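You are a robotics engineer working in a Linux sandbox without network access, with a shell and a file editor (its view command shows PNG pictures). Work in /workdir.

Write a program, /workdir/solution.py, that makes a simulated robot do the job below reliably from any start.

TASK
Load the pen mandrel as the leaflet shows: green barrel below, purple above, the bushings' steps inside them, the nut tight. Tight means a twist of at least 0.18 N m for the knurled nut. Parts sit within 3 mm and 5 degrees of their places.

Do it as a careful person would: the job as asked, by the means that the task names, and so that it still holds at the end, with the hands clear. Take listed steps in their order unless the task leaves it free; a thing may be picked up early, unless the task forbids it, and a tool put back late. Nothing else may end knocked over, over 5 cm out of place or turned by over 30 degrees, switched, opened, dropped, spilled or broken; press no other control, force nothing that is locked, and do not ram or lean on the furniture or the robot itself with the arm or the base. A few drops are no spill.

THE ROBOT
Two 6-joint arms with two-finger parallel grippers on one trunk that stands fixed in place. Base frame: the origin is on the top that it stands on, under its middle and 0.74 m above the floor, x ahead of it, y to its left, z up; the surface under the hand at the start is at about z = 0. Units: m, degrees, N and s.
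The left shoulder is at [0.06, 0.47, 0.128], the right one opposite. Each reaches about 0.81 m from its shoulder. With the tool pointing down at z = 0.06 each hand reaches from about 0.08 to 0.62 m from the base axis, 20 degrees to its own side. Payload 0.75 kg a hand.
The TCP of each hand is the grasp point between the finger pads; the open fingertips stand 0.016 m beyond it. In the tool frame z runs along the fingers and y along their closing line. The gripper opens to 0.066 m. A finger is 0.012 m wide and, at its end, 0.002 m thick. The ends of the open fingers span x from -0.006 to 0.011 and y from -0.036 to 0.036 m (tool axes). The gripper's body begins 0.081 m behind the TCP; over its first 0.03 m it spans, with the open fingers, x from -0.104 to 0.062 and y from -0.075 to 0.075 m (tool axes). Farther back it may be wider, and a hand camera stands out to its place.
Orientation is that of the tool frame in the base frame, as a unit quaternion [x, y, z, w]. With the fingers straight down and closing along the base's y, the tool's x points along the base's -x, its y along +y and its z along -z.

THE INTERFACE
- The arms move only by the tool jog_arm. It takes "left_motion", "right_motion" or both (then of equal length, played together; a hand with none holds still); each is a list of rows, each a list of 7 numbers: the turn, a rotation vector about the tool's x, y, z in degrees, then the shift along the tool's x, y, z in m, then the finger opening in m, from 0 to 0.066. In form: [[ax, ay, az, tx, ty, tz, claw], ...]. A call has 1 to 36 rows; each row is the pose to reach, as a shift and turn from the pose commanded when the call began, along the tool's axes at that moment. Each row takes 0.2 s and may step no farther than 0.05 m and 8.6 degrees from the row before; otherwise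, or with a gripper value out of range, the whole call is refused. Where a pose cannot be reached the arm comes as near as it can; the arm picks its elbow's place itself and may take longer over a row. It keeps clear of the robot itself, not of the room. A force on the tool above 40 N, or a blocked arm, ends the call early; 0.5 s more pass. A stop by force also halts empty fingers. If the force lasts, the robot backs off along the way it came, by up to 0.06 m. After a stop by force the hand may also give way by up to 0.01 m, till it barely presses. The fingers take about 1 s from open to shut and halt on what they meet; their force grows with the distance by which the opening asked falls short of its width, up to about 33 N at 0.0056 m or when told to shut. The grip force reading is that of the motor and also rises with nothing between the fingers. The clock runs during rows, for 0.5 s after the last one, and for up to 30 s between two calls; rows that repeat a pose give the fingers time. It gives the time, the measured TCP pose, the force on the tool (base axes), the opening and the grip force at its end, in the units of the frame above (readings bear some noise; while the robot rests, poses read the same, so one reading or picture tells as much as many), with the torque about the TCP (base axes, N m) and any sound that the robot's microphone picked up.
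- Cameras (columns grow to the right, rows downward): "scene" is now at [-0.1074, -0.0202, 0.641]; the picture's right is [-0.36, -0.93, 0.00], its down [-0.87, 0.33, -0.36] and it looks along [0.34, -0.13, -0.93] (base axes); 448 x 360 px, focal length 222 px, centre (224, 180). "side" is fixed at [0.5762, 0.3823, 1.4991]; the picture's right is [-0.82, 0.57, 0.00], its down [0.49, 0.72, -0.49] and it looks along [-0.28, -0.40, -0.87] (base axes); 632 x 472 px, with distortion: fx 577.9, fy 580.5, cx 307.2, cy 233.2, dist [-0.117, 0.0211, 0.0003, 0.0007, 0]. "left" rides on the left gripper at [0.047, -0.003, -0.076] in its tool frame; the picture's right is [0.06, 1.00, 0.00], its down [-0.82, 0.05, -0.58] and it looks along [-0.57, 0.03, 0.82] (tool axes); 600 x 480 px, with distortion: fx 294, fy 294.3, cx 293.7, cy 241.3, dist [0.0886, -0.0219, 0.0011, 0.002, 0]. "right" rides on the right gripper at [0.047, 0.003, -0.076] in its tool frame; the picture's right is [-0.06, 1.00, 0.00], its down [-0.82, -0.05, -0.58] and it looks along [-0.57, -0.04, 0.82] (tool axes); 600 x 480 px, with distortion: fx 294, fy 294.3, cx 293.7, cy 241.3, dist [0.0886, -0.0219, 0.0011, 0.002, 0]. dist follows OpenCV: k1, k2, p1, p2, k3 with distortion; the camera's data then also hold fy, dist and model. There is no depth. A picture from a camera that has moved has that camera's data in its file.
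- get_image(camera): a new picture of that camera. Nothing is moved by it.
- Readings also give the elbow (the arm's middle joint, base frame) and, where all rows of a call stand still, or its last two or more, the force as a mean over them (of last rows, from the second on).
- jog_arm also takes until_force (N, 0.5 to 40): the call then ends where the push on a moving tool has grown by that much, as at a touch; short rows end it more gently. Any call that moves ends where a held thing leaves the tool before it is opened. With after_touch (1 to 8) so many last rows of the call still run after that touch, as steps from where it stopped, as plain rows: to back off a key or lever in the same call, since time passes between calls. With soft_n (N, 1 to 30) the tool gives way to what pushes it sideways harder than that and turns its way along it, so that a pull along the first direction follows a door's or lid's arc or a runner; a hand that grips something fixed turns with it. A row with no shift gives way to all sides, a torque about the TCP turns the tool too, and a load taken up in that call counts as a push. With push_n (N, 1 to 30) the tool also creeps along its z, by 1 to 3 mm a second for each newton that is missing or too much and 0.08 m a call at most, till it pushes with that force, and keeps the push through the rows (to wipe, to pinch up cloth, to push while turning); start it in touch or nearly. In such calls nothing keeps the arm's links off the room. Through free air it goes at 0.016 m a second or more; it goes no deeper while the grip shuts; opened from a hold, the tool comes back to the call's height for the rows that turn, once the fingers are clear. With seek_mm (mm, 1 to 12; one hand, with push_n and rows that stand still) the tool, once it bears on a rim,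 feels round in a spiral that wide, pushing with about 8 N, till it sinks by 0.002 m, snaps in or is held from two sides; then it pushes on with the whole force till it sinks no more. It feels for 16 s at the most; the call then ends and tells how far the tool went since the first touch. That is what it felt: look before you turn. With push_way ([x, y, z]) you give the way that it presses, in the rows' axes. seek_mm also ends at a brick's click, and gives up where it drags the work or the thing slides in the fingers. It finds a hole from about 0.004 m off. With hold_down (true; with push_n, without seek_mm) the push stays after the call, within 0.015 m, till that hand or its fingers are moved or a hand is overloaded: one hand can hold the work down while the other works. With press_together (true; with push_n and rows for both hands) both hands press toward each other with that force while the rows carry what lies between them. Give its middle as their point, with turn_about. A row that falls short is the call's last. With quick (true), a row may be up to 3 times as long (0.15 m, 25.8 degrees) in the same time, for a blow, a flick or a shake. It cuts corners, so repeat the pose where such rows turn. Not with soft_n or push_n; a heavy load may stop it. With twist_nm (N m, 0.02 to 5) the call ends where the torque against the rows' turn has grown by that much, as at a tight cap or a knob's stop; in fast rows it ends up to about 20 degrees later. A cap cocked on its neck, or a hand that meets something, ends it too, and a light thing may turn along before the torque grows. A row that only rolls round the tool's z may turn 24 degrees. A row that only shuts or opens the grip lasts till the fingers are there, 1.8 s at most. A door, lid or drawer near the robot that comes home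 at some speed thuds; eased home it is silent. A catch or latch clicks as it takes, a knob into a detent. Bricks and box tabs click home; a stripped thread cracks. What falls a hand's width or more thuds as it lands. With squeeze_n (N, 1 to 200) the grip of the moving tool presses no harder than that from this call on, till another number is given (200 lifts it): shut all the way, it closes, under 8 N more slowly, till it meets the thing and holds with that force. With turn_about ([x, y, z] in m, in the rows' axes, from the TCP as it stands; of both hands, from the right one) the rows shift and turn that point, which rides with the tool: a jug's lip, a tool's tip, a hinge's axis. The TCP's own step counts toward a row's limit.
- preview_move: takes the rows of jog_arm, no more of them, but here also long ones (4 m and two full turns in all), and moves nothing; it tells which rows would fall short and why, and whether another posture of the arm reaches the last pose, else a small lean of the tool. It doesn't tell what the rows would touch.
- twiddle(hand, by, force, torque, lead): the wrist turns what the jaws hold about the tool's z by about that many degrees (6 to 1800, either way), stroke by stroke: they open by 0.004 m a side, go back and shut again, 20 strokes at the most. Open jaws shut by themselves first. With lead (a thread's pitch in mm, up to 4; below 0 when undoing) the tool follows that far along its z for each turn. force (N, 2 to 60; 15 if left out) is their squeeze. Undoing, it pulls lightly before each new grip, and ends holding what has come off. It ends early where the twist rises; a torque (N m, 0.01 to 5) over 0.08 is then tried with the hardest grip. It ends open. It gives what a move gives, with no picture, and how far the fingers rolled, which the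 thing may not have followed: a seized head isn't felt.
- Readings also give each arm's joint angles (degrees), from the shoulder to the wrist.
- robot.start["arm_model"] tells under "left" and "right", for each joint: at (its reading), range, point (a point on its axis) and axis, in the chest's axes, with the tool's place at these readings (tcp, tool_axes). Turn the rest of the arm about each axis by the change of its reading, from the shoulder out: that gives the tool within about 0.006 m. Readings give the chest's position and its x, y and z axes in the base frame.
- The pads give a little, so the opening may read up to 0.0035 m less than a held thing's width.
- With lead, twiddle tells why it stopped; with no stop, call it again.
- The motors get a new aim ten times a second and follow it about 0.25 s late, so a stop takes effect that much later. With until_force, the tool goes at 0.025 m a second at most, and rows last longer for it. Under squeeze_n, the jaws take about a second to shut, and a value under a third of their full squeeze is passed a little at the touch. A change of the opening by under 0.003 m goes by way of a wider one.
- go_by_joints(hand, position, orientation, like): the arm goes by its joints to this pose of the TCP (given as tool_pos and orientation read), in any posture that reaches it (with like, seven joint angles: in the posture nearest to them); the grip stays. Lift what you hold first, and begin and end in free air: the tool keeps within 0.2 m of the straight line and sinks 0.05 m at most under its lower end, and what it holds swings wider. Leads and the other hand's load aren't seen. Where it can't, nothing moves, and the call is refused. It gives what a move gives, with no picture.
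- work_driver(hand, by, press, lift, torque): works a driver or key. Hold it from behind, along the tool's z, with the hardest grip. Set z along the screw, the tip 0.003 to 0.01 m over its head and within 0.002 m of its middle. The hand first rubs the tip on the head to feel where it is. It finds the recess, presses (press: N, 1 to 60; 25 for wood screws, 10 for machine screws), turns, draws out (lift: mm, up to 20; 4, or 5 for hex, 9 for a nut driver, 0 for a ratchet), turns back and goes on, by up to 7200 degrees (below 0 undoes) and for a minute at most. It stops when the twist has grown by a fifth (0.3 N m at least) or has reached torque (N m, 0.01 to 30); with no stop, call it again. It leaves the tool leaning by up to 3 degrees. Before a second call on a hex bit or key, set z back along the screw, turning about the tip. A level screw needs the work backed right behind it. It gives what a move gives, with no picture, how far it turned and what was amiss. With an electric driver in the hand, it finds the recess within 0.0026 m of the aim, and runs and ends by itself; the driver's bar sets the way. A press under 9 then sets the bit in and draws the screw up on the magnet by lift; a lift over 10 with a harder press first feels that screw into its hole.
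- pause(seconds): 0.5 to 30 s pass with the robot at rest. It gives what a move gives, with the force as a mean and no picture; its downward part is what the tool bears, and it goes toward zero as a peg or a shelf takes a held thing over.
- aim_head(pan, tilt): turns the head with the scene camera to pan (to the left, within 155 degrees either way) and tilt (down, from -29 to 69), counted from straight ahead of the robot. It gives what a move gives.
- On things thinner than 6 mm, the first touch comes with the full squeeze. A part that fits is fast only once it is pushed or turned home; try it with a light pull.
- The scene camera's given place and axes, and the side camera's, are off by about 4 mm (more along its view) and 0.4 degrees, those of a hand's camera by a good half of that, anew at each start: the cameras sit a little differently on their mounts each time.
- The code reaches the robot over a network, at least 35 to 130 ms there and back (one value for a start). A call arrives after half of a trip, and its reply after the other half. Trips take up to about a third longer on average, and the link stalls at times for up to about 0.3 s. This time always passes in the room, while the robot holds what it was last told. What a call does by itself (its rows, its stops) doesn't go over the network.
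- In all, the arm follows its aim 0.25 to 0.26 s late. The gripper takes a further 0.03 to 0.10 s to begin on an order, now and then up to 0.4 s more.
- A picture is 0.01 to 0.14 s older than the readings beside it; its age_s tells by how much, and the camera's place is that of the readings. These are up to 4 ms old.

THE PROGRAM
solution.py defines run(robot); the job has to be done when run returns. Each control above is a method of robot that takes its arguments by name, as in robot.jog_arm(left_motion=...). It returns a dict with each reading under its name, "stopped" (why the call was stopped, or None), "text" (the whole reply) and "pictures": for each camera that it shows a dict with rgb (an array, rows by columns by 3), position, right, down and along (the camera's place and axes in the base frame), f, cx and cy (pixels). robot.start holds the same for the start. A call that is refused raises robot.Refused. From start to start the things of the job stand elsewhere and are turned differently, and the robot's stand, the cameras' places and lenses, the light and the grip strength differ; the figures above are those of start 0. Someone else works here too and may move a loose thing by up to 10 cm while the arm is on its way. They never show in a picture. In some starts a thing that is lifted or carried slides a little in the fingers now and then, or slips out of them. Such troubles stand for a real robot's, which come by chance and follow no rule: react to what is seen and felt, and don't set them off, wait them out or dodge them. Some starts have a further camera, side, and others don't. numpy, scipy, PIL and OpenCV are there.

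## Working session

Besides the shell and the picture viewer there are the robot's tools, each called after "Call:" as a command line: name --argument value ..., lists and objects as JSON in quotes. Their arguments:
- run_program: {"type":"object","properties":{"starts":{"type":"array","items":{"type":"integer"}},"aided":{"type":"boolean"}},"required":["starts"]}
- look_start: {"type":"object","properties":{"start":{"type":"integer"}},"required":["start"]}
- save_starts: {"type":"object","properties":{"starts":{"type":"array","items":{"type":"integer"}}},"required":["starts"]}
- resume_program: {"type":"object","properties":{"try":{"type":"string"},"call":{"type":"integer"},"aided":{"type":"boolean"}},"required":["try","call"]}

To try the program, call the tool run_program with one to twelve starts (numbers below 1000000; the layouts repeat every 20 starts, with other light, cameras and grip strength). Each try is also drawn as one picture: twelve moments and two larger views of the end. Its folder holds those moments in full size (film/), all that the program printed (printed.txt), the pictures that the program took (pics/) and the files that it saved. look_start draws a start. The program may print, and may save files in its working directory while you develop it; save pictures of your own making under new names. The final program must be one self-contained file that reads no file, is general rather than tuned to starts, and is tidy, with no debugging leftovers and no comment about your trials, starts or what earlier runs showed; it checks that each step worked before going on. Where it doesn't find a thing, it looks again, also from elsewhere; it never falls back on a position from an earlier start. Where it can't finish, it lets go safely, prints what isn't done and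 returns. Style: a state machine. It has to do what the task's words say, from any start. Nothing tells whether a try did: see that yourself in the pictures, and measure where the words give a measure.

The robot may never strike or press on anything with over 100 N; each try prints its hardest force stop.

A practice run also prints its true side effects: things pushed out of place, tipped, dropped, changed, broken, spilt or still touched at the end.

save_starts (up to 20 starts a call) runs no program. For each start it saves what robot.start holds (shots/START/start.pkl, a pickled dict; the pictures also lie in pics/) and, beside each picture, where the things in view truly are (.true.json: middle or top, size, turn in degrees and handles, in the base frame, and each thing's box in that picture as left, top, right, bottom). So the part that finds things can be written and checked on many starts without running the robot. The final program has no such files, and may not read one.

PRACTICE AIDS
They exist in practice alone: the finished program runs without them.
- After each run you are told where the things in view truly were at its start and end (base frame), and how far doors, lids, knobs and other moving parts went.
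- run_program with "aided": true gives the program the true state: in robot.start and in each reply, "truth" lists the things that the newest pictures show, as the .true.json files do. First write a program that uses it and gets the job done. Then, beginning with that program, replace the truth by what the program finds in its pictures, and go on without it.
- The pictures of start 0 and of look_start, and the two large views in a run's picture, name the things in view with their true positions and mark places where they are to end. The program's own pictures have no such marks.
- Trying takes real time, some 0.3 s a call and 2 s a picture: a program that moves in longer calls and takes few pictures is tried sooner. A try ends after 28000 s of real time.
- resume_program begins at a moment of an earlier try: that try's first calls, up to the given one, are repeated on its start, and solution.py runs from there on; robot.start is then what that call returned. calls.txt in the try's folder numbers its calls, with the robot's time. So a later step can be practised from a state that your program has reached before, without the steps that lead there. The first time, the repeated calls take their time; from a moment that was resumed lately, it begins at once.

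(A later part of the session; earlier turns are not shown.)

```bash
cd /workdir; sed -n 1,330p src/g_job.py
```

```text
# ---------------------------------------------------------------- the job

OVER_TIP = 0.038        # how high fingers and parts pass over the rod's tip
ELBOW_ROOM = 0.065      # and how high the elbow does
UPRIGHT_DEPTH = 0.075   # how far below the tip the upright hand may go
LEAN = 47               # the lean at which the hand passes beside the rod
LEANING_DEPTH = 0.119   # how far below the tip the leaning hand may go
FLAT_DEPTH = 0.045      # and how far the hand that leans still more
LEANS = (-32, -16, 0, 14, 27, 40)   # the leans that the hand can take near the ground
PADS = np.array([3, 0, 7]) * MM
PAD_TIPS = np.array([2.5, 0, 11.5]) * MM
OPEN = 0.045
FULL_GRIP, RUNNING_GRIP, LIGHT_GRIP = 200, 15, 4
STROKE = 288            # how far one stroke turns the nut
SEATING_TORQUE = 0.1
TIGHT_TORQUE = 0.28     # the 0.18 N m that the nut needs, and the wrist's friction that shows in the reading
PATIENCE = 8            # how many troubles one part may give


class Job:
    """The state machine. Each state is a method that returns the next one."""

    def __init__(self, robot):
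        self.robot, self.arm = robot, Arm(robot)
        self.scene = None
        self.loose = []         # the parts that are still on the board
        self.homes = []         # the kinds and feet of the parts as they stood at first, on pegs and in sockets
        self.pictures = []      # the pictures of the last search
        self.bare = []          # the places of the table that it showed to be bare, the barest first
        self.part = None        # the loose part that is wanted next
        self.hold = None        # the hand's swing and lean for taking it, and the point of the pads that is to meet it
        self.misses = []        # the swings and leans with which it was not got
        self.tip = None         # the rod's tip, as the hand camera last showed it from above
        self.placed = None      # the part that is on the rod but not yet on its seat
        self.strokes = 0        # how often the nut has been gripped and turned
        self.tight = False
        self.troubles = [0] * (len(ORDER) + 1)

    # What is known

    @property
    def loaded(self):
        return self.scene.loaded if self.scene else 0

    @property
    def kind(self):
        return ORDER[self.loaded]

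    @property
    def yaw(self):
        """The hand's heading at the rod."""
        return self.arm.outward(self.scene.foot)

    @property
    def across(self):
        """The heading across the board, away from the robot."""
        scene = self.scene
        return scene.yaw + 90 * np.sign((scene.board - self.arm.shoulder) @ heading(scene.yaw + 90))

    @property
    def seat(self):
        """The part that is wanted next, as it is to sit on the rod."""
        return self.scene.seats()[self.loaded]

    def held(self):
        return self.arm.held.out_of(*self.arm.pose)

    def held_lean(self):
        return upright_lean(self.arm.held.axis)

    def can_thread(self, axis):
        """Whether the wanted part can be set on the rod, if it is held with this axis in the tool's frame."""
        return abs(axis[1]) < 0.5 and -25 < upright_lean(axis) < (30 if self.kind is NUT else 70)

    def laying(self, axis):
        """For a part held with this axis: the least tilt at which it can be left to rest, and the lean for that."""
        options = []
        for lean in range(LEANS[0], LEANS[-1] + 1, 2):
            tilt = angle(tool_axes(0, lean) @ axis, UP)
            for rest, slack in ((0, 25 if self.kind is NUT else 4), (90, 25), (180, 4)):
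                options.append((abs(tilt - rest) > slack, rest, round(abs(tilt - rest)), abs(lean), lean))
        _, rest, *_, lean = min(options)
        return rest, lean

    def clearance(self, pose, but=None):
        """The gap between the arm, with its hand at this pose, and the things on the board or behind it."""
        scene = self.scene
        solids = [*scene.stand()[1:], *scene.stack(), *(part.likeliest for part in self.loose if part is not but)]
        balls = [[*(solid.foot + solid.axis * height), solid.body.radius] for solid in solids
                 for height in np.arange(solid.body.length - 5 * MM, 0, -8 * MM)]
        balls += [[*(scene.foot + heading(yaw) * (DISC.radius - 0.011) + 0.011 * UP), 0.011]
                  for yaw in range(0, 360, 10)]
        for kind, foot in self.homes:
            if not (but and apart(foot, but.likeliest.foot) < 5 * MM):
                socket = [[*(foot + heading(scene.yaw + yaw) * 0.012), 7 * MM] for yaw in range(45, 360, 90)]
                balls += socket if kind.socketed else [[*(foot + 5 * MM * UP), kind.body.bore]]
        behind, huge = heading(self.across), 10.0
        balls += [[*(scene.board + behind * (BOARD_WIDTH / 2 + 0.05) + huge * unit(behind - UP / 2)), huge]]
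        return min(self.arm.gap(pose, np.array(balls)), self.arm.elbow_height(pose) - scene.tip[2] - ELBOW_ROOM)

    def is_free(self, pose):
        """Whether the empty hand can go straight to a pose."""
        arm = self.arm
        return (not arm.held and all(self.clearance(step) > 0.025 for step in arm.path([pose], 0.02))
                and arm.in_reach(pose))

    # Moving

    def passing_height(self, axes):
        """The height at which a tool with these axes, and what it holds, passes over the rod's tip."""
        corners = [[0, 0, 0.016], [0.075, 0, -0.06], *([self.arm.held.foot] if self.arm.held else [])]
        return self.scene.tip[2] + OVER_TIP - (corners @ axes[2]).min()

    def route(self, pose):
        """The poses that lead up, over the rod's tip and down to this one."""
        arm = self.arm
        height = max(self.passing_height(axes) for axes in (arm.axes, pose[1], tool_axes(0)))
        ends = []
        for position, axes in (arm.pose, pose):
            yaw = arm.outward(position)
            over = at_height(arm.shoulder + heading(yaw) * np.clip(apart(position, arm.shoulder), 0.17, 0.4), height)
            clear = position + (over - position) * [0.3, 0.3, 0]
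            aloft = tool_axes(bearing(axes[:, 1]) - 90) if axes[2, 0] > 0 else axes
            unwound = [(over, tool_axes(yaw))] if angle(axes[:, 1], heading(yaw + 90)) > 45 else []
            ends.append([(at_height(position, max(position[2], 0.05)), axes),
                         (at_height(clear, max(position[2], 0.12)), axes), (over, aloft), *unwound])
        return [*ends[0], *reversed(ends[1]), pose]

    def go(self, pose, direct=False):
        if not self.arm.move(*([pose] if direct else self.route(pose))):
            raise Trouble("the hand did not get where it was sent")

    def over_rod(self, turn_by=0, back=0.0):
        yaw = self.yaw + turn_by
        axes = tool_axes(yaw)
        return at_height(self.scene.foot - heading(yaw) * back, self.passing_height(axes)), axes

    def beside_rod(self, height=0.16):
        return at_height(self.scene.foot - heading(self.yaw) * 0.05, height), tool_axes(self.yaw, LEAN)

    def carrying(self, foot, lean=None):
        """The pose that holds the part's foot at this point; the part is upright unless a lean is given."""
        axes = tool_axes(self.yaw, self.held_lean() if lean is None else lean)
        return foot - axes @ self.arm.held.foot, axes

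    def down_to(self, foot):
        """Lowers the held part till its foot is at this point or it bears on something. Gives what is left."""
        for _ in range(2):
            if self.arm.move(self.carrying(foot), pace=0.005, until_force=18):
                break
        return self.held().foot[2] - foot[2]

    def feel_in(self, spread):
        """Rubs the held part round on what it bears on, till it sinks in."""
        self.arm.stay(2, push_n=8, seek_mm=spread, push_way=(-UP @ self.arm.axes).tolist())
        self.arm.lag = np.zeros(6)

    def lean_to(self, lean):
        """Swings the hand about the held part, which stays on the rod and turns between the pads."""
        arm, held = self.arm, self.arm.held
        grip = (PADS - held.foot) @ held.axis
        pads, centre = held.foot + grip * held.axis, self.tip - 0.05 * UP
        self.down_to(centre - grip * UP)
        arm.stay(3, squeeze_n=LIGHT_GRIP)
        slack = np.degrees(2 * (held.body.bore - SHAFT.radius) / held.body.length) * np.sign(lean - self.held_lean())
        leans = np.linspace(self.held_lean(), lean + slack, int(abs(lean - self.held_lean()) / 3) + 3)
        for part in np.array_split([*leans[1:], lean + slack / 2, lean], 3):
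            if not arm.follow([(centre - tool_axes(self.yaw, to) @ pads, tool_axes(self.yaw, to)) for to in part]):
                raise Trouble("the hand could not lean over")
        arm.stay(3, squeeze_n=FULL_GRIP)
        axes = tool_axes(self.yaw, lean)
        arm.held = Solid(held.body, centre - grip * UP).into(centre - axes @ pads, axes)

    def let_go(self):
        """Opens the fingers and takes the hand off the rod."""
        arm = self.arm
        arm.held = None
        arm.grip(OPEN)
        if angle(arm.axes[:, 2], -UP) > LEAN - 10:
            self.go(self.beside_rod(arm.position[2] + 0.015), direct=True)
        else:
            self.go((at_height(arm.position, self.over_rod()[0][2]), arm.axes), direct=True)

    # Looking

    def look(self):
        picture = self.arm.picture()
        picture.balance(self.scene.board_points())
        return picture

    def board_views(self):
        """Poses from which the hand camera looks over the board, two on either side of the mandrel."""
        for along in (0.19, 0.12, -0.12, -0.19):
            point = self.scene.board + heading(self.across + 90) * along - heading(self.across) * 0.005
            yield at_height(point, 0.17), tool_axes(self.across)

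    def table_views(self):
        """Poses from which the hand camera looks over all that is in reach; they differ from search to search."""
        for radius, lean, step in ((0.16, -8, 44), (0.27, 0, -28), (0.36, 8, 22)):
            for yaw in np.arange(-80, 100, abs(step))[::np.sign(step)] + 7 * (self.troubles[self.loaded] % 3):
                yield at_height(self.arm.shoulder + heading(yaw) * radius, 0.3), tool_axes(yaw, lean)

    def close_views(self, point):
        """Poses from which the hand camera looks at a point from several sides, from as near as there is room."""
        for swing in (-110, -55, 0, 55, 110):
            yaw = self.arm.outward(point) + swing
            poses = [(point + height * UP - back * heading(yaw), tool_axes(yaw, lean)) for height, back, lean in
                     ((0.07, 0, 0), (0.07, 0.03, 15), (0.08, -0.02, -18), (0.13, 0.04, 0), (0.13, 0.08, 15))]
            yield from islice(filter(self.can_visit, poses), 1)

    def can_visit(self, pose):
        return self.clearance(pose) > 0.01 and self.arm.in_reach(*self.route(pose))

    def tour(self, poses):
        """Pictures from those of the poses that can be reached."""
        if not self.arm.held:
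            self.arm.claw = self.arm.WIDE
        for pose in filter(self.can_visit, poses):
            self.go(pose, direct=self.is_free(pose))
            yield self.look()

    def inspect(self, point):
        """Looks from close by whether the wanted part rests at a point, and how. Gives how well it fits."""
        self.pictures += self.tour(self.close_views(point))
        merit, solid = weigh_fallen(self.pictures, self.kind, point, self.scene)
        if merit > LEAST_MERIT:
            self.loose.append(Sighting({self.kind: merit}, {self.kind: solid}))
        return merit

    def sight_part(self, picture, kind, reach):
        """The wanted part, taken to be of this kind, where the picture shows it, and how well it fits."""
        solid = self.part.solid[kind]
        return locate(picture, kind, solid, reach) if solid.upright else locate_fallen(picture, kind, solid, self.scene)

    def sight_rod(self, picture, hidden_by=()):
        """Lays the stand and what is on it over the picture. Gives the twist about the tip that this takes."""
        scene = self.scene
        stand = scene.stand_edges(picture.eye, hidden_by)
        edges = np.vstack([stand, *scene.stack_edges(picture.eye, hidden_by)])
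        ways = np.vstack([shifts_along(*np.diag([2, 2, 0.7]) * MM), turns_about(*np.diag([0.5, 0.5, 0.01]))])
        start = climb(lambda trials, width: picture.support(moved(edges, trials @ ways, scene.tip), width),
                      np.full(6, 1.2), (4, 3, 2.5, 2, 1.5, 1.2, 1))
        by = refine(picture, edges, scene.tip, ways, start)
        fit = max(picture.agreement(moved(rows, by, scene.tip)) for rows in (stand, edges))
        if fit < 0.45 or np.linalg.norm(by[3:]) > 6 * MM:
            raise Moved("the mandrel is not where it was")
        return by

    def view_stack(self):
        """A picture of the mandrel from the side, with its camera placed by the stand."""
        pose = self.beside_rod(max(0.16, self.seat.foot[2] - 0.04))
        self.go(pose, direct=angle(self.arm.axes[:, 2], pose[1][:, 2]) < 10)
        picture = self.look()
        by = self.sight_rod(picture)
        back = turn(-by[:3])
        picture.eye = self.scene.tip + back @ (picture.eye - self.scene.tip - by[3:])
        picture.axes = back @ picture.axes
        return picture

    def rise(self, picture):
        """How far the part that is wanted next sits above its seat; None if it isn't on the rod."""
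        solid = self.seat
        edges = outline(self.kind, solid, picture.eye, [self.scene.stand()[2]])
        play = solid.body.bore - SHAFT.radius
        trials = np.array([[*(heading(self.yaw + 90)[:2] * side), lift] for side in np.linspace(-play, play, 9)
                           for lift in np.arange(-4, 16, 0.25) * MM])
        level = np.abs(edges[:, 5]) < 0.5
        merit = sum(picture.support(shifted(edges[which], trials)) for which in (level, ~level)) / 2
        return trials[merit.argmax(), 2] if merit.max() > 0.35 else None

    # The states that find things

    def find_mandrel(self):
        """Finds the board and the stand with the head's camera."""
        for head in (None, (-40, 65), (-70, 60), (0, 60), (-30, 45), (30, 60)):
            if head:
                self.robot.aim_head(pan=head[0], tilt=head[1])
            scene = find_scene(Picture(self.robot.get_image(camera="scene")["pictures"]["scene"]))
            if scene:
                scene.loaded, self.scene = self.loaded, scene
                return self.survey
        raise Moved("the mandrel is not to be seen")

    def survey(self):
        """Corrects the arm's readings against pictures of the stand and the board, and finds the parts in them."""
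        arm, pictures = self.arm, []
        fingers = arm.held or arm.find_fingers(arm.picture())
        for picture in self.tour([self.over_rod(), self.over_rod(80), self.over_rod(-70, 0.02), self.beside_rod(),
                                  *self.board_views()]):
            if not fingers:
                fingers = arm.find_fingers(arm.picture())
                arm.place(picture, arm.errors)
            pictures.append(picture)
            doubt = 2 if len(pictures) == 1 else 1
            align(picture, self.scene.edges, doubt * np.repeat([np.radians(1.5), 4 * MM], 3))
            calibrate(arm, self.scene, pictures)
        fits = [picture.agreement(self.scene.edges(picture.eye)) for picture in pictures]
        if not fingers or len(fits) < 3 or np.median(fits) < 0.45:
            raise Moved("the pictures do not agree with the arm's readings")
        self.tip = self.scene.tip
        self.loose = find_parts(pictures, self.scene, set(ORDER[self.loaded:]))
        self.homes = [(kind, part.solid[kind].foot) for kind, part in assign(self.loose, ORDER[self.loaded:])]
        return self.carry if arm.held else self.take_stock if any(self.troubles) else self.choose

    def search(self):
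        """Looks over the board and the table for parts of the wanted kind, wherever and however they rest."""
        scene, kind, shoulder = self.scene, self.kind, self.arm.shoulder
        self.loose = [part for other, part in assign(self.loose, ORDER[self.loaded:]) if other is not kind]
        self.pictures = list(self.tour([*self.table_views(), *self.board_views()]))
        self.bare = bare_places(self.pictures, scene, shoulder)
        known = [scene.foot, *(part.likeliest.middle for part in self.loose)]
        points = [point for point in stray_spots(self.pictures, kind, scene)
                  if 0.11 < apart(point, shoulder) < 0.6 and min(apart(point, other) for other in known) > 0.012]
        rated = [weigh_fallen(self.pictures, kind, point, scene) for point in points[:8]]
        for merit, solid in sorted(rated, key=lambda trial: -trial[0])[:3]:
            if merit > LEAST_MERIT and all(apart(solid.middle, part.likeliest.middle) > 0.012 for part in self.loose):
                self.inspect(solid.middle)
        return self.choose

    def pick_out(self):
        parts = [part for kind, part in assign(self.loose, ORDER[self.loaded:]) if kind is self.kind]
        if not parts:
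            raise Trouble(f"no {self.kind.name} is to be had")
        return min(parts, key=lambda part: apart(part.likeliest.foot, self.arm.shoulder))

    def choose(self):
        self.part = self.pick_out()
        return self.approach
```

```bash
cd /workdir; sed -n 331,800p src/g_job.py
```

```text
    # The states that fetch a part

    def grasp(self, lift=0.0, spare=0.0):
        """The pose for taking the wanted part, or one that is so far above it, or so much farther from the arm."""
        solid, (swing, lean, pads) = self.part.solid[self.kind], self.hold
        outward = self.arm.outward(solid.middle)
        yaw = (bearing(solid.axis) if solid.lies else outward) + swing
        axes = tool_axes(yaw, lean)
        height = self.kind.grip + 6 * MM * abs(axes[2, 0]) if solid.upright else solid.body.belly
        point = solid.middle if self.by_its_ends() else solid.foot + solid.axis * height
        aside = heading(yaw) * (heading(yaw) @ heading(outward)) * (spare + min(0.4 * lift, 6 * MM))
        return point + lift * UP + aside - axes @ pads, axes

    def by_its_ends(self):
        return self.part.solid[self.kind].lies and abs(self.hold[0]) == 90

    def width(self):
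        """How wide the wanted part is between the fingers."""
        return self.kind.body.length if self.by_its_ends() else 2 * self.kind.body.radius

    def as_held(self, pose):
        """The wanted part in the frame of a tool that shuts on it at this pose."""
        held = self.part.solid[self.kind].into(*pose)
        held = held.reversed() if self.kind.reversible and self.can_thread(-held.axis) else held
        held.axis[1] = round(held.axis[1])
        held.foot[1] -= held.middle[1]
        return Solid(held.body, held.foot, unit(held.axis))

    def at_home(self):
        solid = self.part.solid[self.kind]
        return solid.upright and any(apart(foot, solid.foot) < 5 * MM for _, foot in self.homes)

    def set_hold(self, hold):
        self.hold = hold
        self.arm.claw = OPEN if self.at_home() else self.width() + 0.011

    def standing_holds(self):
        """The ways to take a part that stands, each with a cost. Near the arm's foot the pads' edge has to do."""
        holds = [(swing, lean, 0) for swing in range(-90, 91, 10) for lean in (0, -8, -16, 12, 24)]
        holds += [(swing, lean, edge) for swing in range(-12, 13, 3) for lean in (0, -16) for edge in (0, 2, 3.5, 5)]
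        for swing, lean, edge in dict.fromkeys(holds):
            pads = PADS * [self.kind is not NUT, 1, 1] + [edge * MM, 0, 0]
            yield abs(swing) / 8 + abs(lean) / 4 + edge + 15 * (lean > 0), (swing, lean, pads)

    def holds(self, solid):
        """All ways to take a part, each with a cost. One that lies is taken across its axis or by its ends."""
        if solid.upright:
            yield from self.standing_holds()
        if self.at_home() and not self.misses:
            return
        swings = range(-180, 180, 20 if not solid.lies else 90 if abs(solid.axis[2]) < 0.2 else 180)
        start = (bearing(solid.axis) - self.arm.outward(solid.middle)) * solid.lies
        for swing, lean in product(swings, LEANS):
            for share in (0, -0.2, 0.2) if solid.lies and swing % 180 == 0 else (0,):
                pads = (PADS if solid.upright else PAD_TIPS) + share * solid.body.length * tool_axes(0, lean)[0]
                twisting = angle(heading(start + swing), heading(0))
                yield 30 + twisting / 30 + abs(lean) / 12 + 15 * abs(share), (swing, lean, pads)

    def choose_hold(self):
        """Finds a hold that is in reach, and as cheap and as clear of everything as may be. Tells if there is one."""
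        solid, options = self.part.solid[self.kind], []
        for cost, hold in self.holds(solid):
            self.set_hold(hold)
            gaps = [self.clearance(self.grasp(lift), self.part) for lift in (0, 0.05, 0.12)]
            if gaps[0] > (4 if self.at_home() else -2) * MM and min(gaps[1:]) > 4 * MM:
                axis = self.as_held(self.grasp()).axis
                crowding = max(0.0, 15 - min(gaps) / MM) + 4 * max(0.0, 4 - gaps[0] / MM)
                detour = 0 if self.can_thread(axis) else 4 + self.laying(axis)[0] / 9
                options.append((cost + crowding + detour + 20 * self.misses.count(hold[:2]), hold))
        for margin in (3 * MM, 0.0):
            for _, hold in sorted(options, key=lambda option: option[0]):
                self.set_hold(hold)
                position, axes = self.grasp()
                if self.arm.in_reach(*self.route((position - heading(self.arm.outward(position)) * margin, axes))):
                    return True
        return False

    def pass_over(self, reason):
        print(f"what was taken for the {self.kind.name} {reason}")
        self.loose.remove(self.part)
        return self.choose

    def approach(self):
        """Goes over the part and makes sure of it from close by."""
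        part = self.part
        if not self.choose_hold():
            return self.pass_over("is out of reach")
        self.go(self.grasp(0.05))
        picture = self.look()
        close = {kind: self.sight_part(picture, kind, 9 * MM) for kind in part.solid}
        if max(merit for _, merit in close.values()) < 0.45:
            return self.pass_over("is not there")
        for kind, (solid, merit) in close.items():
            part.solid[kind], part.merit[kind] = solid, (2 * part.merit[kind] + merit) / 3
        return self.line_up if self.pick_out() is part else self.choose

    def line_up(self):
        """Chooses the hold anew from over the part, where the arm's reach is better known."""
        swing, lean, _ = self.hold
        if not self.choose_hold():
            return self.pass_over("is out of reach")
        if self.hold[:2] != (swing, lean):
            self.go(self.grasp(0.05), direct=abs(self.hold[0] - swing) <= 15)
        return self.pick_up

    def pick_up(self):
        arm, part, kind = self.arm, self.part, self.kind
        arm.move(self.grasp(0.012), pace=0.008)
        arm.settle(self.grasp(0.012), within=2.5 * MM, tries=2)
        part.solid[kind], merit = self.sight_part(self.look(), kind, 5 * MM)
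        if merit < 0.4:
            raise Trouble(f"the {kind.name} is not where it was")
        self.misses.append(self.hold[:2])
        for spare in (0.0, 2 * MM, 4 * MM):
            if arm.move(self.grasp(spare=spare)):
                break
        if arm.settle(self.grasp(spare=spare), within=1 * MM, tries=7) > 4.5 * MM:
            raise Trouble(f"the fingers do not get round the {kind.name}")
        arm.ease()
        arm.grip(0.0, squeeze_n=FULL_GRIP)
        if abs(arm.opening + 0.5 * MM - self.width()) > 3.5 * MM:
            raise Trouble(f"the {kind.name} is not between the fingers")
        arm.held = self.as_held(arm.pose)
        self.loose.remove(part)
        self.placed, self.misses = None, []
        if not arm.move(raised(arm.pose, 0.02), pace=0.005):
            arm.move(self.grasp(0.02), pace=0.005)
        return self.carry

    def put_down(self, pose):
        """Lowers the held part till the hand is at this pose or the part bears on something, and lets go."""
        arm = self.arm
        self.go(raised(pose, 0.05))
        arm.move(raised(pose, 0.012), pace=0.008)
        arm.settle(raised(pose, 0.012), within=2 * MM, tries=2)
        arm.move(pose, pace=0.003, until_force=15)
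        arm.ease()
        arm.held = None
        arm.grip(self.width() + 0.011)

    def lay_out(self):
        """Puts a part that is held the wrong way on the bare table, turned as far toward upright as it will stay."""
        arm, held = self.arm, self.arm.held
        self.try_again(f"the {self.kind.name} cannot be set up")
        _, lean = self.laying(held.axis)
        for place in self.bare or bare_places(list(self.tour(self.table_views())), self.scene, arm.shoulder):
            axes = tool_axes(arm.outward(place) + 30, lean)
            solid = held.out_of(place, axes)
            pose = place - solid.lowest * UP, axes
            if self.clearance(pose) > 0.04 and self.can_visit(pose):
                self.put_down(pose)
                self.pictures = []
                self.inspect(solid.middle - solid.lowest * UP)
                return self.choose
        raise Trouble(f"there is no room to turn the {self.kind.name}")

    def carry(self):
        """Takes the part over the rod, and measures there where both of them are."""
        arm = self.arm
        if not self.can_thread(arm.held.axis):
            return self.lay_out
        above = OVER_TIP if self.held_lean() < LEAN else 0.015
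        self.go(self.carrying(self.scene.tip + above * UP, max(self.held_lean(), 0)))
        picture = self.look()
        solid, merit = locate_held(picture, self.held(), arm.axes, arm.position + arm.axes @ PADS)
        if merit < 0.4:
            raise Trouble(f"the {self.kind.name} is not to be seen in the fingers")
        arm.held = solid.into(*arm.pose)
        self.tip = self.scene.tip + self.sight_rod(picture, [solid])[3:] * [1, 1, 0]
        return self.start_nut if self.kind is NUT else self.thread

    # The states that load it

    def set_on_tip(self, depth, slack):
        """Lowers the held part over the rod's tip by depth, and feels for the bore if it is short by over slack."""
        over = self.carrying(self.tip + 4 * MM * UP)
        self.arm.move(raised(over, 0.015), over, pace=0.012)
        self.arm.settle(over)
        if self.down_to(self.tip - depth * UP) > slack:
            self.feel_in(4)
            foot = self.held().foot
            if apart(foot, self.tip) > 5 * MM or foot[2] > self.tip[2] - depth + slack:
                raise Trouble(f"the {self.kind.name} does not find the rod's tip")
            self.tip = at_height(foot, self.tip[2])

    def thread(self):
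        """Slips the part over the rod's tip."""
        self.set_on_tip(7 * MM, 3.5 * MM)
        deeper = self.tip - 0.018 * UP
        if self.held().foot[2] > deeper[2] and self.down_to(deeper) > 6 * MM:
            raise Trouble(f"the {self.kind.name} does not go on the rod")
        self.placed = self.held()
        return self.lower

    def lower(self):
        """Slides the part down to its seat, or as near to it as the hand may go, and lets go."""
        arm = self.arm
        seat = at_height(self.tip, self.seat.foot[2])
        depth = UPRIGHT_DEPTH if self.held_lean() < LEAN else FLAT_DEPTH
        if self.carrying(seat)[0][2] < self.tip[2] - depth - 0.01:
            self.lean_to(LEAN)
            depth = LEANING_DEPTH
        short = max(0.0, self.tip[2] - depth - self.carrying(seat)[0][2])
        if self.kind in (GREEN, PURPLE):
            self.down_to(seat + (STEP + 4 * MM) * UP)
            arm.settle(self.carrying(seat + (STEP + 4 * MM) * UP), within=0.5 * MM)
        if self.down_to(seat + (short + 1 * MM) * UP) > 2.8 * MM and self.kind.sunk:
            self.feel_in(3)
        self.let_go()
        return self.check

    def check(self):
        """Looks from the side whether the part has reached its seat."""
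        rise = self.rise(self.view_stack())
        if rise is None:
            raise Trouble(f"the {self.kind.name} is not on the rod")
        self.placed = Solid(self.kind.body, at_height(self.tip, self.seat.foot[2] + rise))
        if rise > 2.5 * MM or (self.kind is NUT and not self.tight):
            return self.reseat
        self.scene.loaded += 1
        return self.choose if self.loaded < len(ORDER) else self.finish

    def reseat(self):
        """Takes hold again of a part that is not home, and works it down."""
        arm = self.arm
        self.try_again(f"the {self.kind.name} does not go down to its seat")
        if self.kind is NUT:
            self.tight = False
            self.go(self.at_nut(0))
            return self.run_down
        axes = tool_axes(self.yaw, LEAN)
        pose = self.placed.middle - axes @ PADS, axes
        self.go((pose[0] - heading(self.yaw) * 0.035, axes), direct=True)
        arm.move(pose, pace=0.01)
        arm.settle(pose)
        arm.grip(0.0, squeeze_n=FULL_GRIP)
        arm.held = self.placed.into(*pose)
        self.feel_in(3)
        self.let_go()
        return self.check

    # The states that screw the nut on

    def at_nut(self, swing, ahead=0.0):
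        yaw = self.yaw + swing
        return self.placed.foot + 0.019 * UP + ahead * heading(yaw), tool_axes(yaw)

    def take_nut(self, squeeze, ahead=0.0):
        """Winds the wrist back, centres the hand on the nut by pictures from two sides, and grips it."""
        arm, nut = self.arm, self.placed
        self.strokes += 1
        if self.strokes > 18:
            raise Trouble("the nut does not get tight")
        arm.move(self.at_nut(-20))
        for swing in (60, 150):
            arm.move(self.at_nut(swing))
            arm.settle(self.at_nut(swing), tries=2)
            seen, merit = locate(self.look(), NUT, nut, 6 * MM)
            if merit < 0.4:
                raise Trouble("the nut is not on the rod's tip")
            closing = heading(self.yaw + swing + 90)
            nut.foot = nut.foot + closing * ((seen.foot - nut.foot) @ closing)
        arm.settle(self.at_nut(150, ahead), within=0.4 * MM)
        arm.grip(0.0, squeeze_n=squeeze)
        if abs(arm.opening + 2 * MM - 2 * NUT.body.radius) > 4 * MM:
            raise Trouble("the nut is not between the fingers")

    def start_nut(self):
        """Sets the nut on the rod's tip and gives it its first turn."""
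        arm = self.arm
        self.set_on_tip(3 * MM, 2.7 * MM)
        position, axes = arm.pose
        spins = turn(-np.radians(np.arange(5, 121, 5))[:, None] * UP)
        arm.follow([(self.tip + spin @ (position - self.tip), spin @ axes) for spin in spins])
        self.placed, arm.held = Solid(NUT.body, self.tip - 2 * MM * UP), None
        arm.grip(OPEN)
        return self.run_down

    def run_down(self):
        """Turns the nut by one stroke, with a grip that slips before the stand would turn."""
        arm, nut = self.arm, self.placed
        self.take_nut(RUNNING_GRIP)
        free = arm.roll(STROKE, 36, twist_nm=SEATING_TORQUE)
        arm.grip(OPEN)
        lowest = self.seat.foot[2] - 2 * MM
        nut.foot[2] = max(lowest, nut.foot[2] - free * THREAD_PITCH * STROKE / 360)
        return self.run_down if free and nut.foot[2] > lowest else self.tighten

    def tighten(self):
        """Turns the nut slowly with the hardest grip, till the wrist feels the twist that makes it tight."""
        arm = self.arm
        self.take_nut(FULL_GRIP, PADS[0])
        torques = []
        while len(torques) < 12 and not self.tight:
            arm.roll(2, 2)
            torques.append(arm.torque[2])
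            self.tight = sum(torque > TIGHT_TORQUE for torque in torques) > 1
        arm.grip(OPEN)
        if not self.tight:
            return self.tighten if max(torques) > 1.5 * SEATING_TORQUE else self.run_down
        self.scene.foot = self.scene.foot + (self.placed.foot - self.tip) * [1, 1, 0]
        self.tip = at_height(self.placed.foot, self.tip[2])
        self.let_go()
        return self.check

    def finish(self):
        self.go(self.over_rod(0, 0.1))
        return self.report

    def report(self):
        if self.loaded < len(ORDER):
            print("Not done:", ", ".join(kind.name for kind in ORDER[self.loaded:]))
        return None

    # The states that deal with troubles

    def try_again(self, complaint):
        """Counts a further try at the part that is wanted next, and complains if there have been too many."""
        self.troubles[self.loaded] += 1
        if self.troubles[self.loaded] > PATIENCE:
            raise Trouble(complaint)

    def after(self, trouble):
        """The state that follows a trouble."""
        print(trouble)
        self.troubles[self.loaded] += 1
        if isinstance(trouble, Lost):
            self.arm.held = None
        if self.troubles[self.loaded] > PATIENCE:
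            return self.give_up if self.troubles[self.loaded] < PATIENCE + 4 else self.report
        return self.back_off if isinstance(trouble, Moved) else self.recover

    def get_clear(self):
        """Lets go of a part that is on the rod, and lifts the hand."""
        arm = self.arm
        if not arm.claw and (self.placed or not arm.held):
            arm.held = None
            arm.grip(min(arm.opening + 0.012, OPEN))
        if self.scene:
            arm.move(*self.route(arm.pose)[:3], pace=0.02)
        if not arm.held:
            arm.grip(OPEN)

    def recover(self):
        self.get_clear()
        return self.carry if self.arm.held else self.take_stock

    def back_off(self):
        """Takes the arm out of the head's view, to find the mandrel anew."""
        self.get_clear()
        self.arm.move((at_height(self.arm.shoulder + heading(0) * 0.3, 0.32), tool_axes(0)))
        return self.find_mandrel

    def take_stock(self):
        """Looks whether the part that was wanted last is on the rod."""
        if self.loaded == len(ORDER):
            return self.finish
        return self.search if self.rise(self.view_stack()) is None else self.check

    def give_up(self):
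        """Leaves a held part on the rod or where it was taken from, and lifts the hand."""
        if self.arm.held and not self.placed:
            self.put_down(self.grasp())
        self.get_clear()
        return self.report


def run(robot):
    job = Job(robot)
    state = job.find_mandrel
    while state:
        try:
            state = state()
        except (Trouble, robot.Refused) as trouble:
            state = job.after(trouble)
```

```bash
cd /workdir/dev; cat build.py ed.py tail_fling.py off.py tr.sh; echo ------; cat trace.py logwrap.py setlib.py dbg.py
```

```text
import sys,glob
src=''.join(open(f).read() for f in sorted(glob.glob('/workdir/src/*.py')))
mode=sys.argv[1] if len(sys.argv)>1 else 'dev'
if mode!='final':
    src+=open('/workdir/dev/logwrap.py').read()+open('/workdir/dev/trace.py').read()
    if mode!='dev': src+=f"\n_RESUME=('/workdir/runs/{mode}/log.pkl',{int(sys.argv[2])})\n"
open('/workdir/solution.py','w').write(src)
compile(src,'solution.py','exec'); print(len(src.splitlines()),'lines')
def sub(path,a,b,n=1):
    s=open(path).read(); assert s.count(a)>=1,(path,a); assert n!=1 or s.count(a)==1,(path,a,s.count(a)); open(path,'w').write(s.replace(a,b))
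def between(path,a,b,new):
    s=open(path).read(); i=s.index(a); j=s.index(b,i); open(path,'w').write(s[:i]+new+s[j:])
A,B,C,D,E,F,G=['/workdir/src/'+n+'.py' for n in 'a_geometry b_things c_picture d_arm e_scene f_parts g_job'.split()]
T='/workdir/dev/trace.py'

import os
_START=int(os.getcwd().split('start')[-1]) if 'start' in os.getcwd() else 0
_G=np.random.default_rng(_START); _DROP=set(_G.permutation(8)[:4].tolist()); _LAST=max(_DROP)
_carry=Job.carry
def _slip(job):
    if job.loaded not in _DROP: return _carry(job)
    _DROP.remove(job.loaded); A=job.arm
    path=A.path(job.route(job.carrying(job.scene.tip+OVER_TIP*UP,0)),.035)
    rows=A.plan(path)[0]; k=int(_G.integers(4,13)); rows=rows[:k+2]
    A.claw=A.opening+.005; A.held=None
    for r in rows[k:]: r[6]=A.claw
    A.call(A.robot.jog_arm,right_motion=rows); A.lag*=0
    raise Lost(f'TEST drop {job.kind.name}')
Job.carry=_slip
_choose=Job.choose
Job.choose=lambda job: job.finish if job.loaded>_LAST else _choose(job)
_rep=Job.report
Job.report=lambda job: print('TEST OK') if job.loaded>_LAST else _rep(job)
PATIENCE=5
from setlib import *
class R:
    Refused=KeyError
    def preview_move(s,**k): return dict(text='every row is in reach')
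def offjob(d,sc):
    r=R(); r.start=dict(d['start']); r.start['pictures']={c:dict(p,rgb=cv2.imdecode(p['rgb'],1)) for c,p in d['start']['pictures'].items()}
    j=Job(r); j.scene=sc; j.arm.errors=d['errors']; j.tip=sc.tip
    H=[(.165,-.34),(.165,-.40),(.235,-.37),(.165,0),(.235,-.09),(.165,-.06),(.165,-.12),(.2,-.46)]
    Rz=turn([0,0,np.radians(sc.yaw-90)])
    j.all=[standing(k,at_height(sc.board,0)+Rz@[x-.2,y+.23,0],sc) for k,(x,y) in zip(ORDER,H)]
    j.homes=[(k,s.foot) for k,s in zip(ORDER,j.all)]
    return j
def stage(j,n):
    j.scene.loaded=n; j.loose=[Sighting({k:.8},{k:s}) for k,s in list(zip(ORDER,j.all))[n+1:]]
if __name__=='__main__':
  for s,sc,far,parts,d in sets(which=[211]):
    j=offjob(d,sc); j.arm.claw=j.arm.WIDE
    print([(round(j.arm.outward(p[0])),round(j.clearance(p),3)) for p in j.table_views()])
    print([round(np.mean([p.share(p.mask('wood'),np.array([[x,y,0] for x in np.arange(.06,.11,.01) for y in np.arange(-.35,-.1,.01)]))]),2) for p in far])
    for kind,t,p,V in parts:
        n=ORDER.index(kind); stage(j,n); j.arm.claw=j.arm.WIDE
        print(t['name'],t['centre'],t['tilt'],[(round(q[0][2]-p[2],2),round(angle(q[1][:,2],-UP))) for q in j.close_views(p)])
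        j.part=Sighting({kind:.7},{kind:tilted(kind,p,30,t['tilt'])}); j.loose.append(j.part); t0=time.time()
        print('   ',j.choose_hold(),j.hold,j.clearance(j.grasp(),j.part),time.time()-t0)
#!/bin/bash
# run from-call to-call
awk -v a=$2 -v b=$3 '{ if (match($0,/^ *\[[0-9]+\]/)) { s=substr($0,RSTART,RLENGTH); gsub(/[^0-9]/,"",s); n=s+0 } if (n>=a && n<=b) print }' /workdir/runs/$1/trace.txt | grep -v "truth:\|r_read\|squeeze_n\|      rod\|down_to" | cut -c1-${4:-170}
------


# ---- dev tracing
import time as _time, functools as _ft
np.set_printoptions(precision=4, suppress=True, linewidth=200)
_N=[0]
import builtins as _bi
_TF=open('trace.txt','w',buffering=1)
def print(*a,**k):
    k.pop('flush',None); _bi.print(*a,file=_TF,**k)
    if a and not str(a[0]).startswith((' ','[')): _bi.print(f'[{len(_LOG.calls)-1}]',*a)
def _ov(name,pic,sets,around=None,half=110,sc=2):
    im=cv2.resize((255*(pic.rgb[...,::-1]/255.)**.75).astype(np.uint8),None,fx=sc,fy=sc,interpolation=cv2.INTER_CUBIC)
    for edges,col in zip(sets,[(0,0,255),(0,255,255),(255,255,0)]):
        uv=pic.project(edges[:,:3]); ok=pic.shows(uv)
        for u in (uv[ok]+.5)*sc-.5: cv2.circle(im,(int(round(u[0]*16)),int(round(u[1]*16))),13,col,-1,cv2.LINE_AA,4)
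    if around is not None:
        c=(np.clip(pic.project(around),half,pic.size-half)*sc).astype(int); h=half*sc
        im=im[c[1]-h:c[1]+h,c[0]-h:c[0]+h]
    im=im[::-1,::-1].copy(); _N[0]+=1
    cv2.putText(im,f'{_N[0]} c{len(_LOG.calls)-1} {name}',(3,16),0,.55,(255,255,255),2)
    cv2.imwrite(f'ov{_N[0]:03d}_{name.split()[0]}.jpg',im,[1,92])
def _wrap(owner,name,after,before=None):
    f=owner[name] if isinstance(owner,dict) else getattr(owner,name,None)
    if f is None: return
    @_ft.wraps(f)
    def g(*a,**k):
        if before: before(*a,**k)
        r=f(*a,**k)
        if after: after(r,*a,**k)
        return r
    if isinstance(owner,dict): owner[name]=g
    else: setattr(owner,name,g)
def _truth(job):
    for n,kw,r in reversed(_LOG.calls):
        if r.get('truth'):
            st=[t for t in r['truth'] if t['name']=='mandrel stand']
            if not st: return
            c=np.array(st[0]['centre'])
            o=[f"{t['name']} {((np.array(t['centre'])-c)[:2]*1e3).round().tolist()} z{t.get('foot_top_z')} t{t.get('tilt')}" for t in r['truth'] if np.linalg.norm((np.array(t['centre'])-c)[:2])<.03 and 'board' not in t['name'] and 'stand' not in t['name']]
            print('      truth:',c[:2],'yaw',st[0]['yaw'],'; '.join(o)); return
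def _state(name):
    def before(job,*a,**k):
        print(f"[{len(_LOG.calls)-1}] t={getattr(job.arm,'reply',{}).get('time')} {name}", ORDER[job.loaded].name if job.loaded<8 else '',flush=True)
    _wrap(Job,name,None,before)
for _n in 'find_mandrel survey search choose approach line_up pick_up carry thread lower check reseat screw finish lean_to feel_in back_off take_stock get_clear let_go refind recover give_up put_down lay_out confirm tighten start_nut run_down'.split(): _state(_n)
def _call(r,arm,control,**k):
    rep=arm.reply
    x=[a for a in rep['text'].split('\n') if not a.startswith(('stops so','time','left_','right_','chest','head','right joints','left joints'))]
    opts={a:b for a,b in k.items() if a not in('right_motion','push_way')}
    if x or opts or not r: print(f'   [{len(_LOG.calls)-1}]',opts,'p',arm.position,'f',rep['right_ft_force'],'tz',rep['right_ft_torque'][2],'w',arm.opening,x or '')
_wrap(Arm,'call',_call)
_wrap(Arm,'settle',lambda r,arm,pose,**k: print('      settle',r<.003,(twist(*arm.pose,*pose)*([57.3]*3+[1e3]*3)).round(1)))
def _loc(r,pic,kind,solid,reach):
    print(f'      locate {kind.name} {r[1]:.2f} by',((r[0].foot-solid.foot)*1e3).round(1))
    if r[1]>.5 or reach<.007: _ov(f'loc {kind.name} {r[1]:.2f}',pic,[outline(kind,r[0],pic.eye)],r[0].middle)
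_wrap(globals(),'locate',_loc)
def _held(r,pic,solid,axes,pads):
    print(f'      held {r[1]:.2f} foot by',((r[0].foot-solid.foot)@axes*1e3).round(1),'axis',np.degrees(solid.axis@axes)[:2].round(1),'->',np.degrees(r[0].axis@axes)[:2].round(1))
    _ov(f'held {r[1]:.2f}',pic,[r[0].edges(pic.eye)],r[0].middle)
_wrap(globals(),'locate_held',_held)
def _rod(by,job,pic,hidden_by=()):
    e=moved(job.scene.stand_edges(pic.eye,hidden_by),by,job.scene.tip)
    print('      rod',(by*([57.3]*3+[1e3]*3)).round(1),'agr %.2f'%pic.agreement(e)); _truth(job)
    if hidden_by: _ov('rod',pic,[e],job.scene.tip)
_wrap(Job,'sight_rod',_rod)
def _rise(r,job,pic):
    print('      rise',job.kind.name,None if r is None else round(r*1e3,1))
    so=job.seat
    _ov('rise',pic,[shifted(so.edges(pic.eye),[0,0,r or 0]),job.scene.stand_edges(pic.eye,[so])],so.middle)
_wrap(Job,'rise',_rise)
def _found(r,pics,scene,kinds,*a,**k):
    print('      scene',scene)
    for p in r: print('      ',p.likeliest.middle,'L%.0f'%bearing(p.likeliest.axis) if p.likeliest.lies else '',{k.name:round(float(m),2) for k,m in p.merit.items()})
_wrap(globals(),'find_parts',_found)
def _wf(r,pics,kind,point,scene):
    m,so=r; print('      fallen %.2f'%m,point.round(3),'->',so.middle.round(3),'tilt %.0f yaw %.0f'%(angle(so.axis,UP),bearing(so.axis)))
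    P=sorted([p for p in pics if in_view(p,so)],key=lambda p:np.linalg.norm(p.eye-point))
    if P and m>.36: _ov('fallen %.2f'%m,P[0],[so.edges(P[0].eye)],so.middle)
_wrap(globals(),'weigh_fallen',_wf)
def _lf(r,pic,kind,solid,scene):
    print(f'      locate_fallen {r[1]:.2f} by',((r[0].foot-solid.foot)*1e3).round(1)); _ov(f'locf {r[1]:.2f}',pic,[r[0].edges(pic.eye)],r[0].middle)
_wrap(globals(),'locate_fallen',_lf)
_wrap(globals(),'bare_places',lambda r,pics,scene,sh: print('      bare',len(pics),[round(bearing(p-sh)) for p in r]))
def _tp(job):
    w=job.kind.name.split()[-2]; seen={}
    for n,kw,r in _LOG.calls[-25:]:
        T=[t for t in r.get('truth') or [] if w in t['name'] and 'shirt' not in t['name'] and t['centre'][2]<.058]
        if T: seen=T
    print('      true',[(t['centre'],t.get('tilt')) for t in seen])
_wrap(Job,'inspect',lambda r,job,p:_tp(job))
_wrap(globals(),'calibrate',lambda _,arm,sc,pics: print('      cal',np.round([p.agreement(sc.edges(p.eye)) for p in pics],2),np.degrees(arm.errors[:5]).round(1)))
_wrap(Job,'down_to',lambda r,job,foot,**k: print('      down_to %.4f left %.1f'%(foot[2],r*1e3)))
def _hold(r,job):
    A=job.arm; sw,le,pads=job.hold; so=job.part.solid[job.kind]; print('      gap %.1f'%(1e3*job.clearance(job.grasp(),job.part)),end='')
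    print('      hold' if r else '      NO HOLD','swing %.0f lean %.0f edge %.1f'%(sw,le,pads[0]*1e3-3),'LIES %.0f'%((bearing(so.axis)+sw-A.outward(so.middle)+180)%360-180) if so.lies else '')
_wrap(Job,'choose_hold',_hold)
def _grip(r,A,claw,**k):
    if claw==0: print('      r_read %.4f'%apart(A.reading[1]+A.reading[2]@PADS,A.shoulder),np.degrees(A.reading[0]).round(1))
_wrap(Arm,'grip',_grip)
def _tr(job):
    for n,kw,r in reversed(_LOG.calls):
        if r.get('truth'): return [(t['name'][:1],t['centre'],t.get('yaw'),t.get('tilt')) for t in r['truth'] if t['name'] in('mandrel stand','knurled nut')]
_wrap(Job,'take_nut',lambda r,job,*a: print('      took',job.placed.foot,_tr(job)))
_wrap(Arm,'roll',lambda r,A,by,rows,**k: print('      rolled',r,'j7 %.0f'%np.degrees(A.reading[0][5]),A.torque[2],A.opening))


# ---- dev logging
import pickle as _pickle
class _Log:
    def __init__(s, robot, replay=None):
        s._r = robot; s.Refused = robot.Refused; s.start = robot.start; s.calls = []; s.replay = replay or []
        if replay: s.start = replay.pop(0)[2]
        s.calls.append(('start', {}, s._pack(s.start)))
    @staticmethod
    def _pack(r):
        r = dict(r)
        if r.get('pictures'):
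            r['pictures'] = {c: dict(p, rgb=cv2.imencode('.png', p['rgb'])[1]) for c, p in r['pictures'].items() if c in ('right', 'scene')}
        return r
    def __getattr__(s, name):
        def call(**kw):
            if s.replay:
                n, _, r = s.replay.pop(0)
                assert n == name, (n, name)
            else:
                try: r = getattr(s._r, name)(**kw)
                except s.Refused as e:
                    s.calls.append((name, kw, dict(refused=str(e)))); raise
            s.calls.append((name, kw, s._pack(r)))
            if 'refused' in r: raise s.Refused(r['refused'])
            return r
        return call
def _load(path):
    L = _pickle.load(open(path, 'rb'))
    for n, kw, r in L:
        for p in (r.get('pictures') or {}).values(): p['rgb'] = cv2.imdecode(p['rgb'], 1)
    return L
_run = run
_LOG = None
def run(robot):
    global _LOG
    _LOG = _Log(robot, _load(_RESUME[0])[:_RESUME[1] + 1] if _RESUME else None)
    try: _run(_LOG)
    finally: _pickle.dump(_LOG.calls, open('log.pkl', 'wb'))
_RESUME = None
from dbg import *
import time
def unpack(d,sc):
    d=dict(d,rgb=cv2.imdecode(d['rgb'],1),blocked=np.unpackbits(d['blocked']).reshape(480,600)>0)
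    p=topic(d); p.balance(sc.board_points()); return p
KIND={'bla':SPACER,'end':STEP_UP,'dou':DOUBLE,'gre':GREEN,'pur':PURPLE,'knu':NUT}
def sets(run='031',which=None):
    for r in sorted(glob.glob(f'/workdir/runs/{run}_*')):
        if which and int(r[-3:]) not in which: continue
        d=pickle.load(open(r+'/set.pkl','rb')); sc=Scene(*d['scene'])
        yield int(r[-3:]),sc,[unpack(p,sc) for p in d['far']],[(KIND[t['name'][:3]],t,p,{k:unpack(v,sc) for k,v in V.items()}) for t,p,V in d['parts'] if p[2]>-.1],d
def crop(pic,p,solid=None,mm=32,out=150):
    h=mm*MM*pic.scale(p); c=pic.project(p); s=out/2/h
    M=np.array([[s,0,out/2-s*c[0]],[0,s,out/2-s*c[1]]])
    im=cv2.warpAffine((255*(pic.rgb[...,::-1]/255.)**.8).astype(np.uint8),M,(out,out),flags=cv2.INTER_CUBIC)
    if solid is not None:
        for u in pic.project(solid.edges(pic.eye)[:,:3])*s+M[:,2]: cv2.circle(im,(int(u[0]*16),int(u[1]*16)),8,(0,0,255),-1,cv2.LINE_AA,4)
    return im[::-1,::-1].copy()
def sheet(ims,cols,path='/tmp/m.jpg'):
    ims=list(ims)+[ims[0]*0]*(-len(ims)%cols)
    cv2.imwrite(path,np.vstack([np.hstack(ims[i:i+cols]) for i in range(0,len(ims),cols)]),[1,92])
def label(im,t): cv2.putText(im,t,(2,12),0,.42,(255,255,255),1,cv2.LINE_AA); return im
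import sys,glob,pickle
sys.path.insert(0,'/workdir/dev')
src=''.join(open(f).read() for f in sorted(glob.glob('/workdir/src/*.py')))
exec(compile(src,'src','exec'),globals())
from mont import mont
np.set_printoptions(precision=4, suppress=True, linewidth=200)
def overlay(pic,edges,sc=1,around=None,half=60,col=(0,0,255),im=None,flip=True):
    if im is None:
        im=cv2.resize((255*(pic.rgb[...,::-1]/255.)**.75).astype(np.uint8),None,fx=sc,fy=sc,interpolation=cv2.INTER_CUBIC)
    uv=pic.project(edges[:,:3]); ok=pic.shows(uv)
    for u in (uv[ok]+.5)*sc-.5: cv2.circle(im,(int(round(u[0]*16)),int(round(u[1]*16))),10 if sc<2 else 16,col,-1,cv2.LINE_AA,4)
    if around is not None:
        c=(np.clip(pic.project(around),half,pic.size-half)*sc).astype(int); h=half*sc
        im=im[c[1]-h:c[1]+h,c[0]-h:c[0]+h]
    return im[::-1,::-1].copy() if flip else im
def load(run):
    L=pickle.load(open(f'/workdir/runs/{run}/log.pkl','rb'))
    for n,kw,r in L:
        for p in (r.get('pictures') or {}).values(): p['rgb']=cv2.imdecode(p['rgb'],1)
    return L
def scatter(x,y,c=None,W=300,H=240,title=''):
    im=np.full((H,W,3),255,np.uint8); x=np.asarray(x);y=np.asarray(y); mx=abs(x).max()*1.1+1e-9; my=abs(y).max()*1.1+1e-9
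    cv2.line(im,(0,H//2),(W,H//2),(200,)*3); cv2.line(im,(W//2,0),(W//2,H),(200,)*3); cv2.rectangle(im,(0,0),(W-1,H-1),(0,0,0))
    for i in range(len(x)):
        k=0 if c is None else float(np.clip(c[i],-1,1))
        cv2.circle(im,(int(W/2*(1+x[i]/mx)),int(H/2*(1-y[i]/my))),3,(int(255*max(-k,0)),int(200*(1-abs(k))),int(255*max(k,0))),-1,cv2.LINE_AA)
    cv2.putText(im,f'{title} x{mx:.2f} y{my:.2f}',(3,14),0,.45,(0,0,0)); return im
class Fake: pass
def pictures_of(run):
    L=load(run); r=Fake(); r.start=L[0][2]; A=Arm(r); A.find_fingers(A.picture(r.start['pictures']['right'])); P=[]
    for k,(n,kw,rep) in enumerate(L):
        if 'right_tool_pos' in rep: A.read(rep)
        if n=='get_image' and 'right' in rep['pictures']: P.append(A.picture(rep['pictures']['right'])); P[-1].call=k; P[-1].opening=A.opening
    return L,A,P
def survey_of(run):
    out,b,y,f=pickle.load(open(f'/workdir/runs/{run}/survey.pkl','rb')); sc=Scene(b,y,f); P=[]
    for d in out:
        p=Picture(dict(rgb=d['rgb'],position=d['eye'],right=d['axes'][:,0],down=d['axes'][:,1],along=d['axes'][:,2],f=d['focal'][0],fy=d['focal'][1],cx=d['centre'][0],cy=d['centre'][1],dist=d['dist']))
        p.blocked=d['blocked']; p.balance(sc.board_points()); P.append(p)
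    return P,sc
def topic(d):
    p=Picture(dict(rgb=d['rgb'],position=d['eye'],right=d['axes'][:,0],down=d['axes'][:,1],along=d['axes'][:,2],f=d['focal'][0],fy=d['focal'][1],cx=d['centre'][0],cy=d['centre'][1],dist=d['dist']))
    p.blocked=d['blocked']; return p
```

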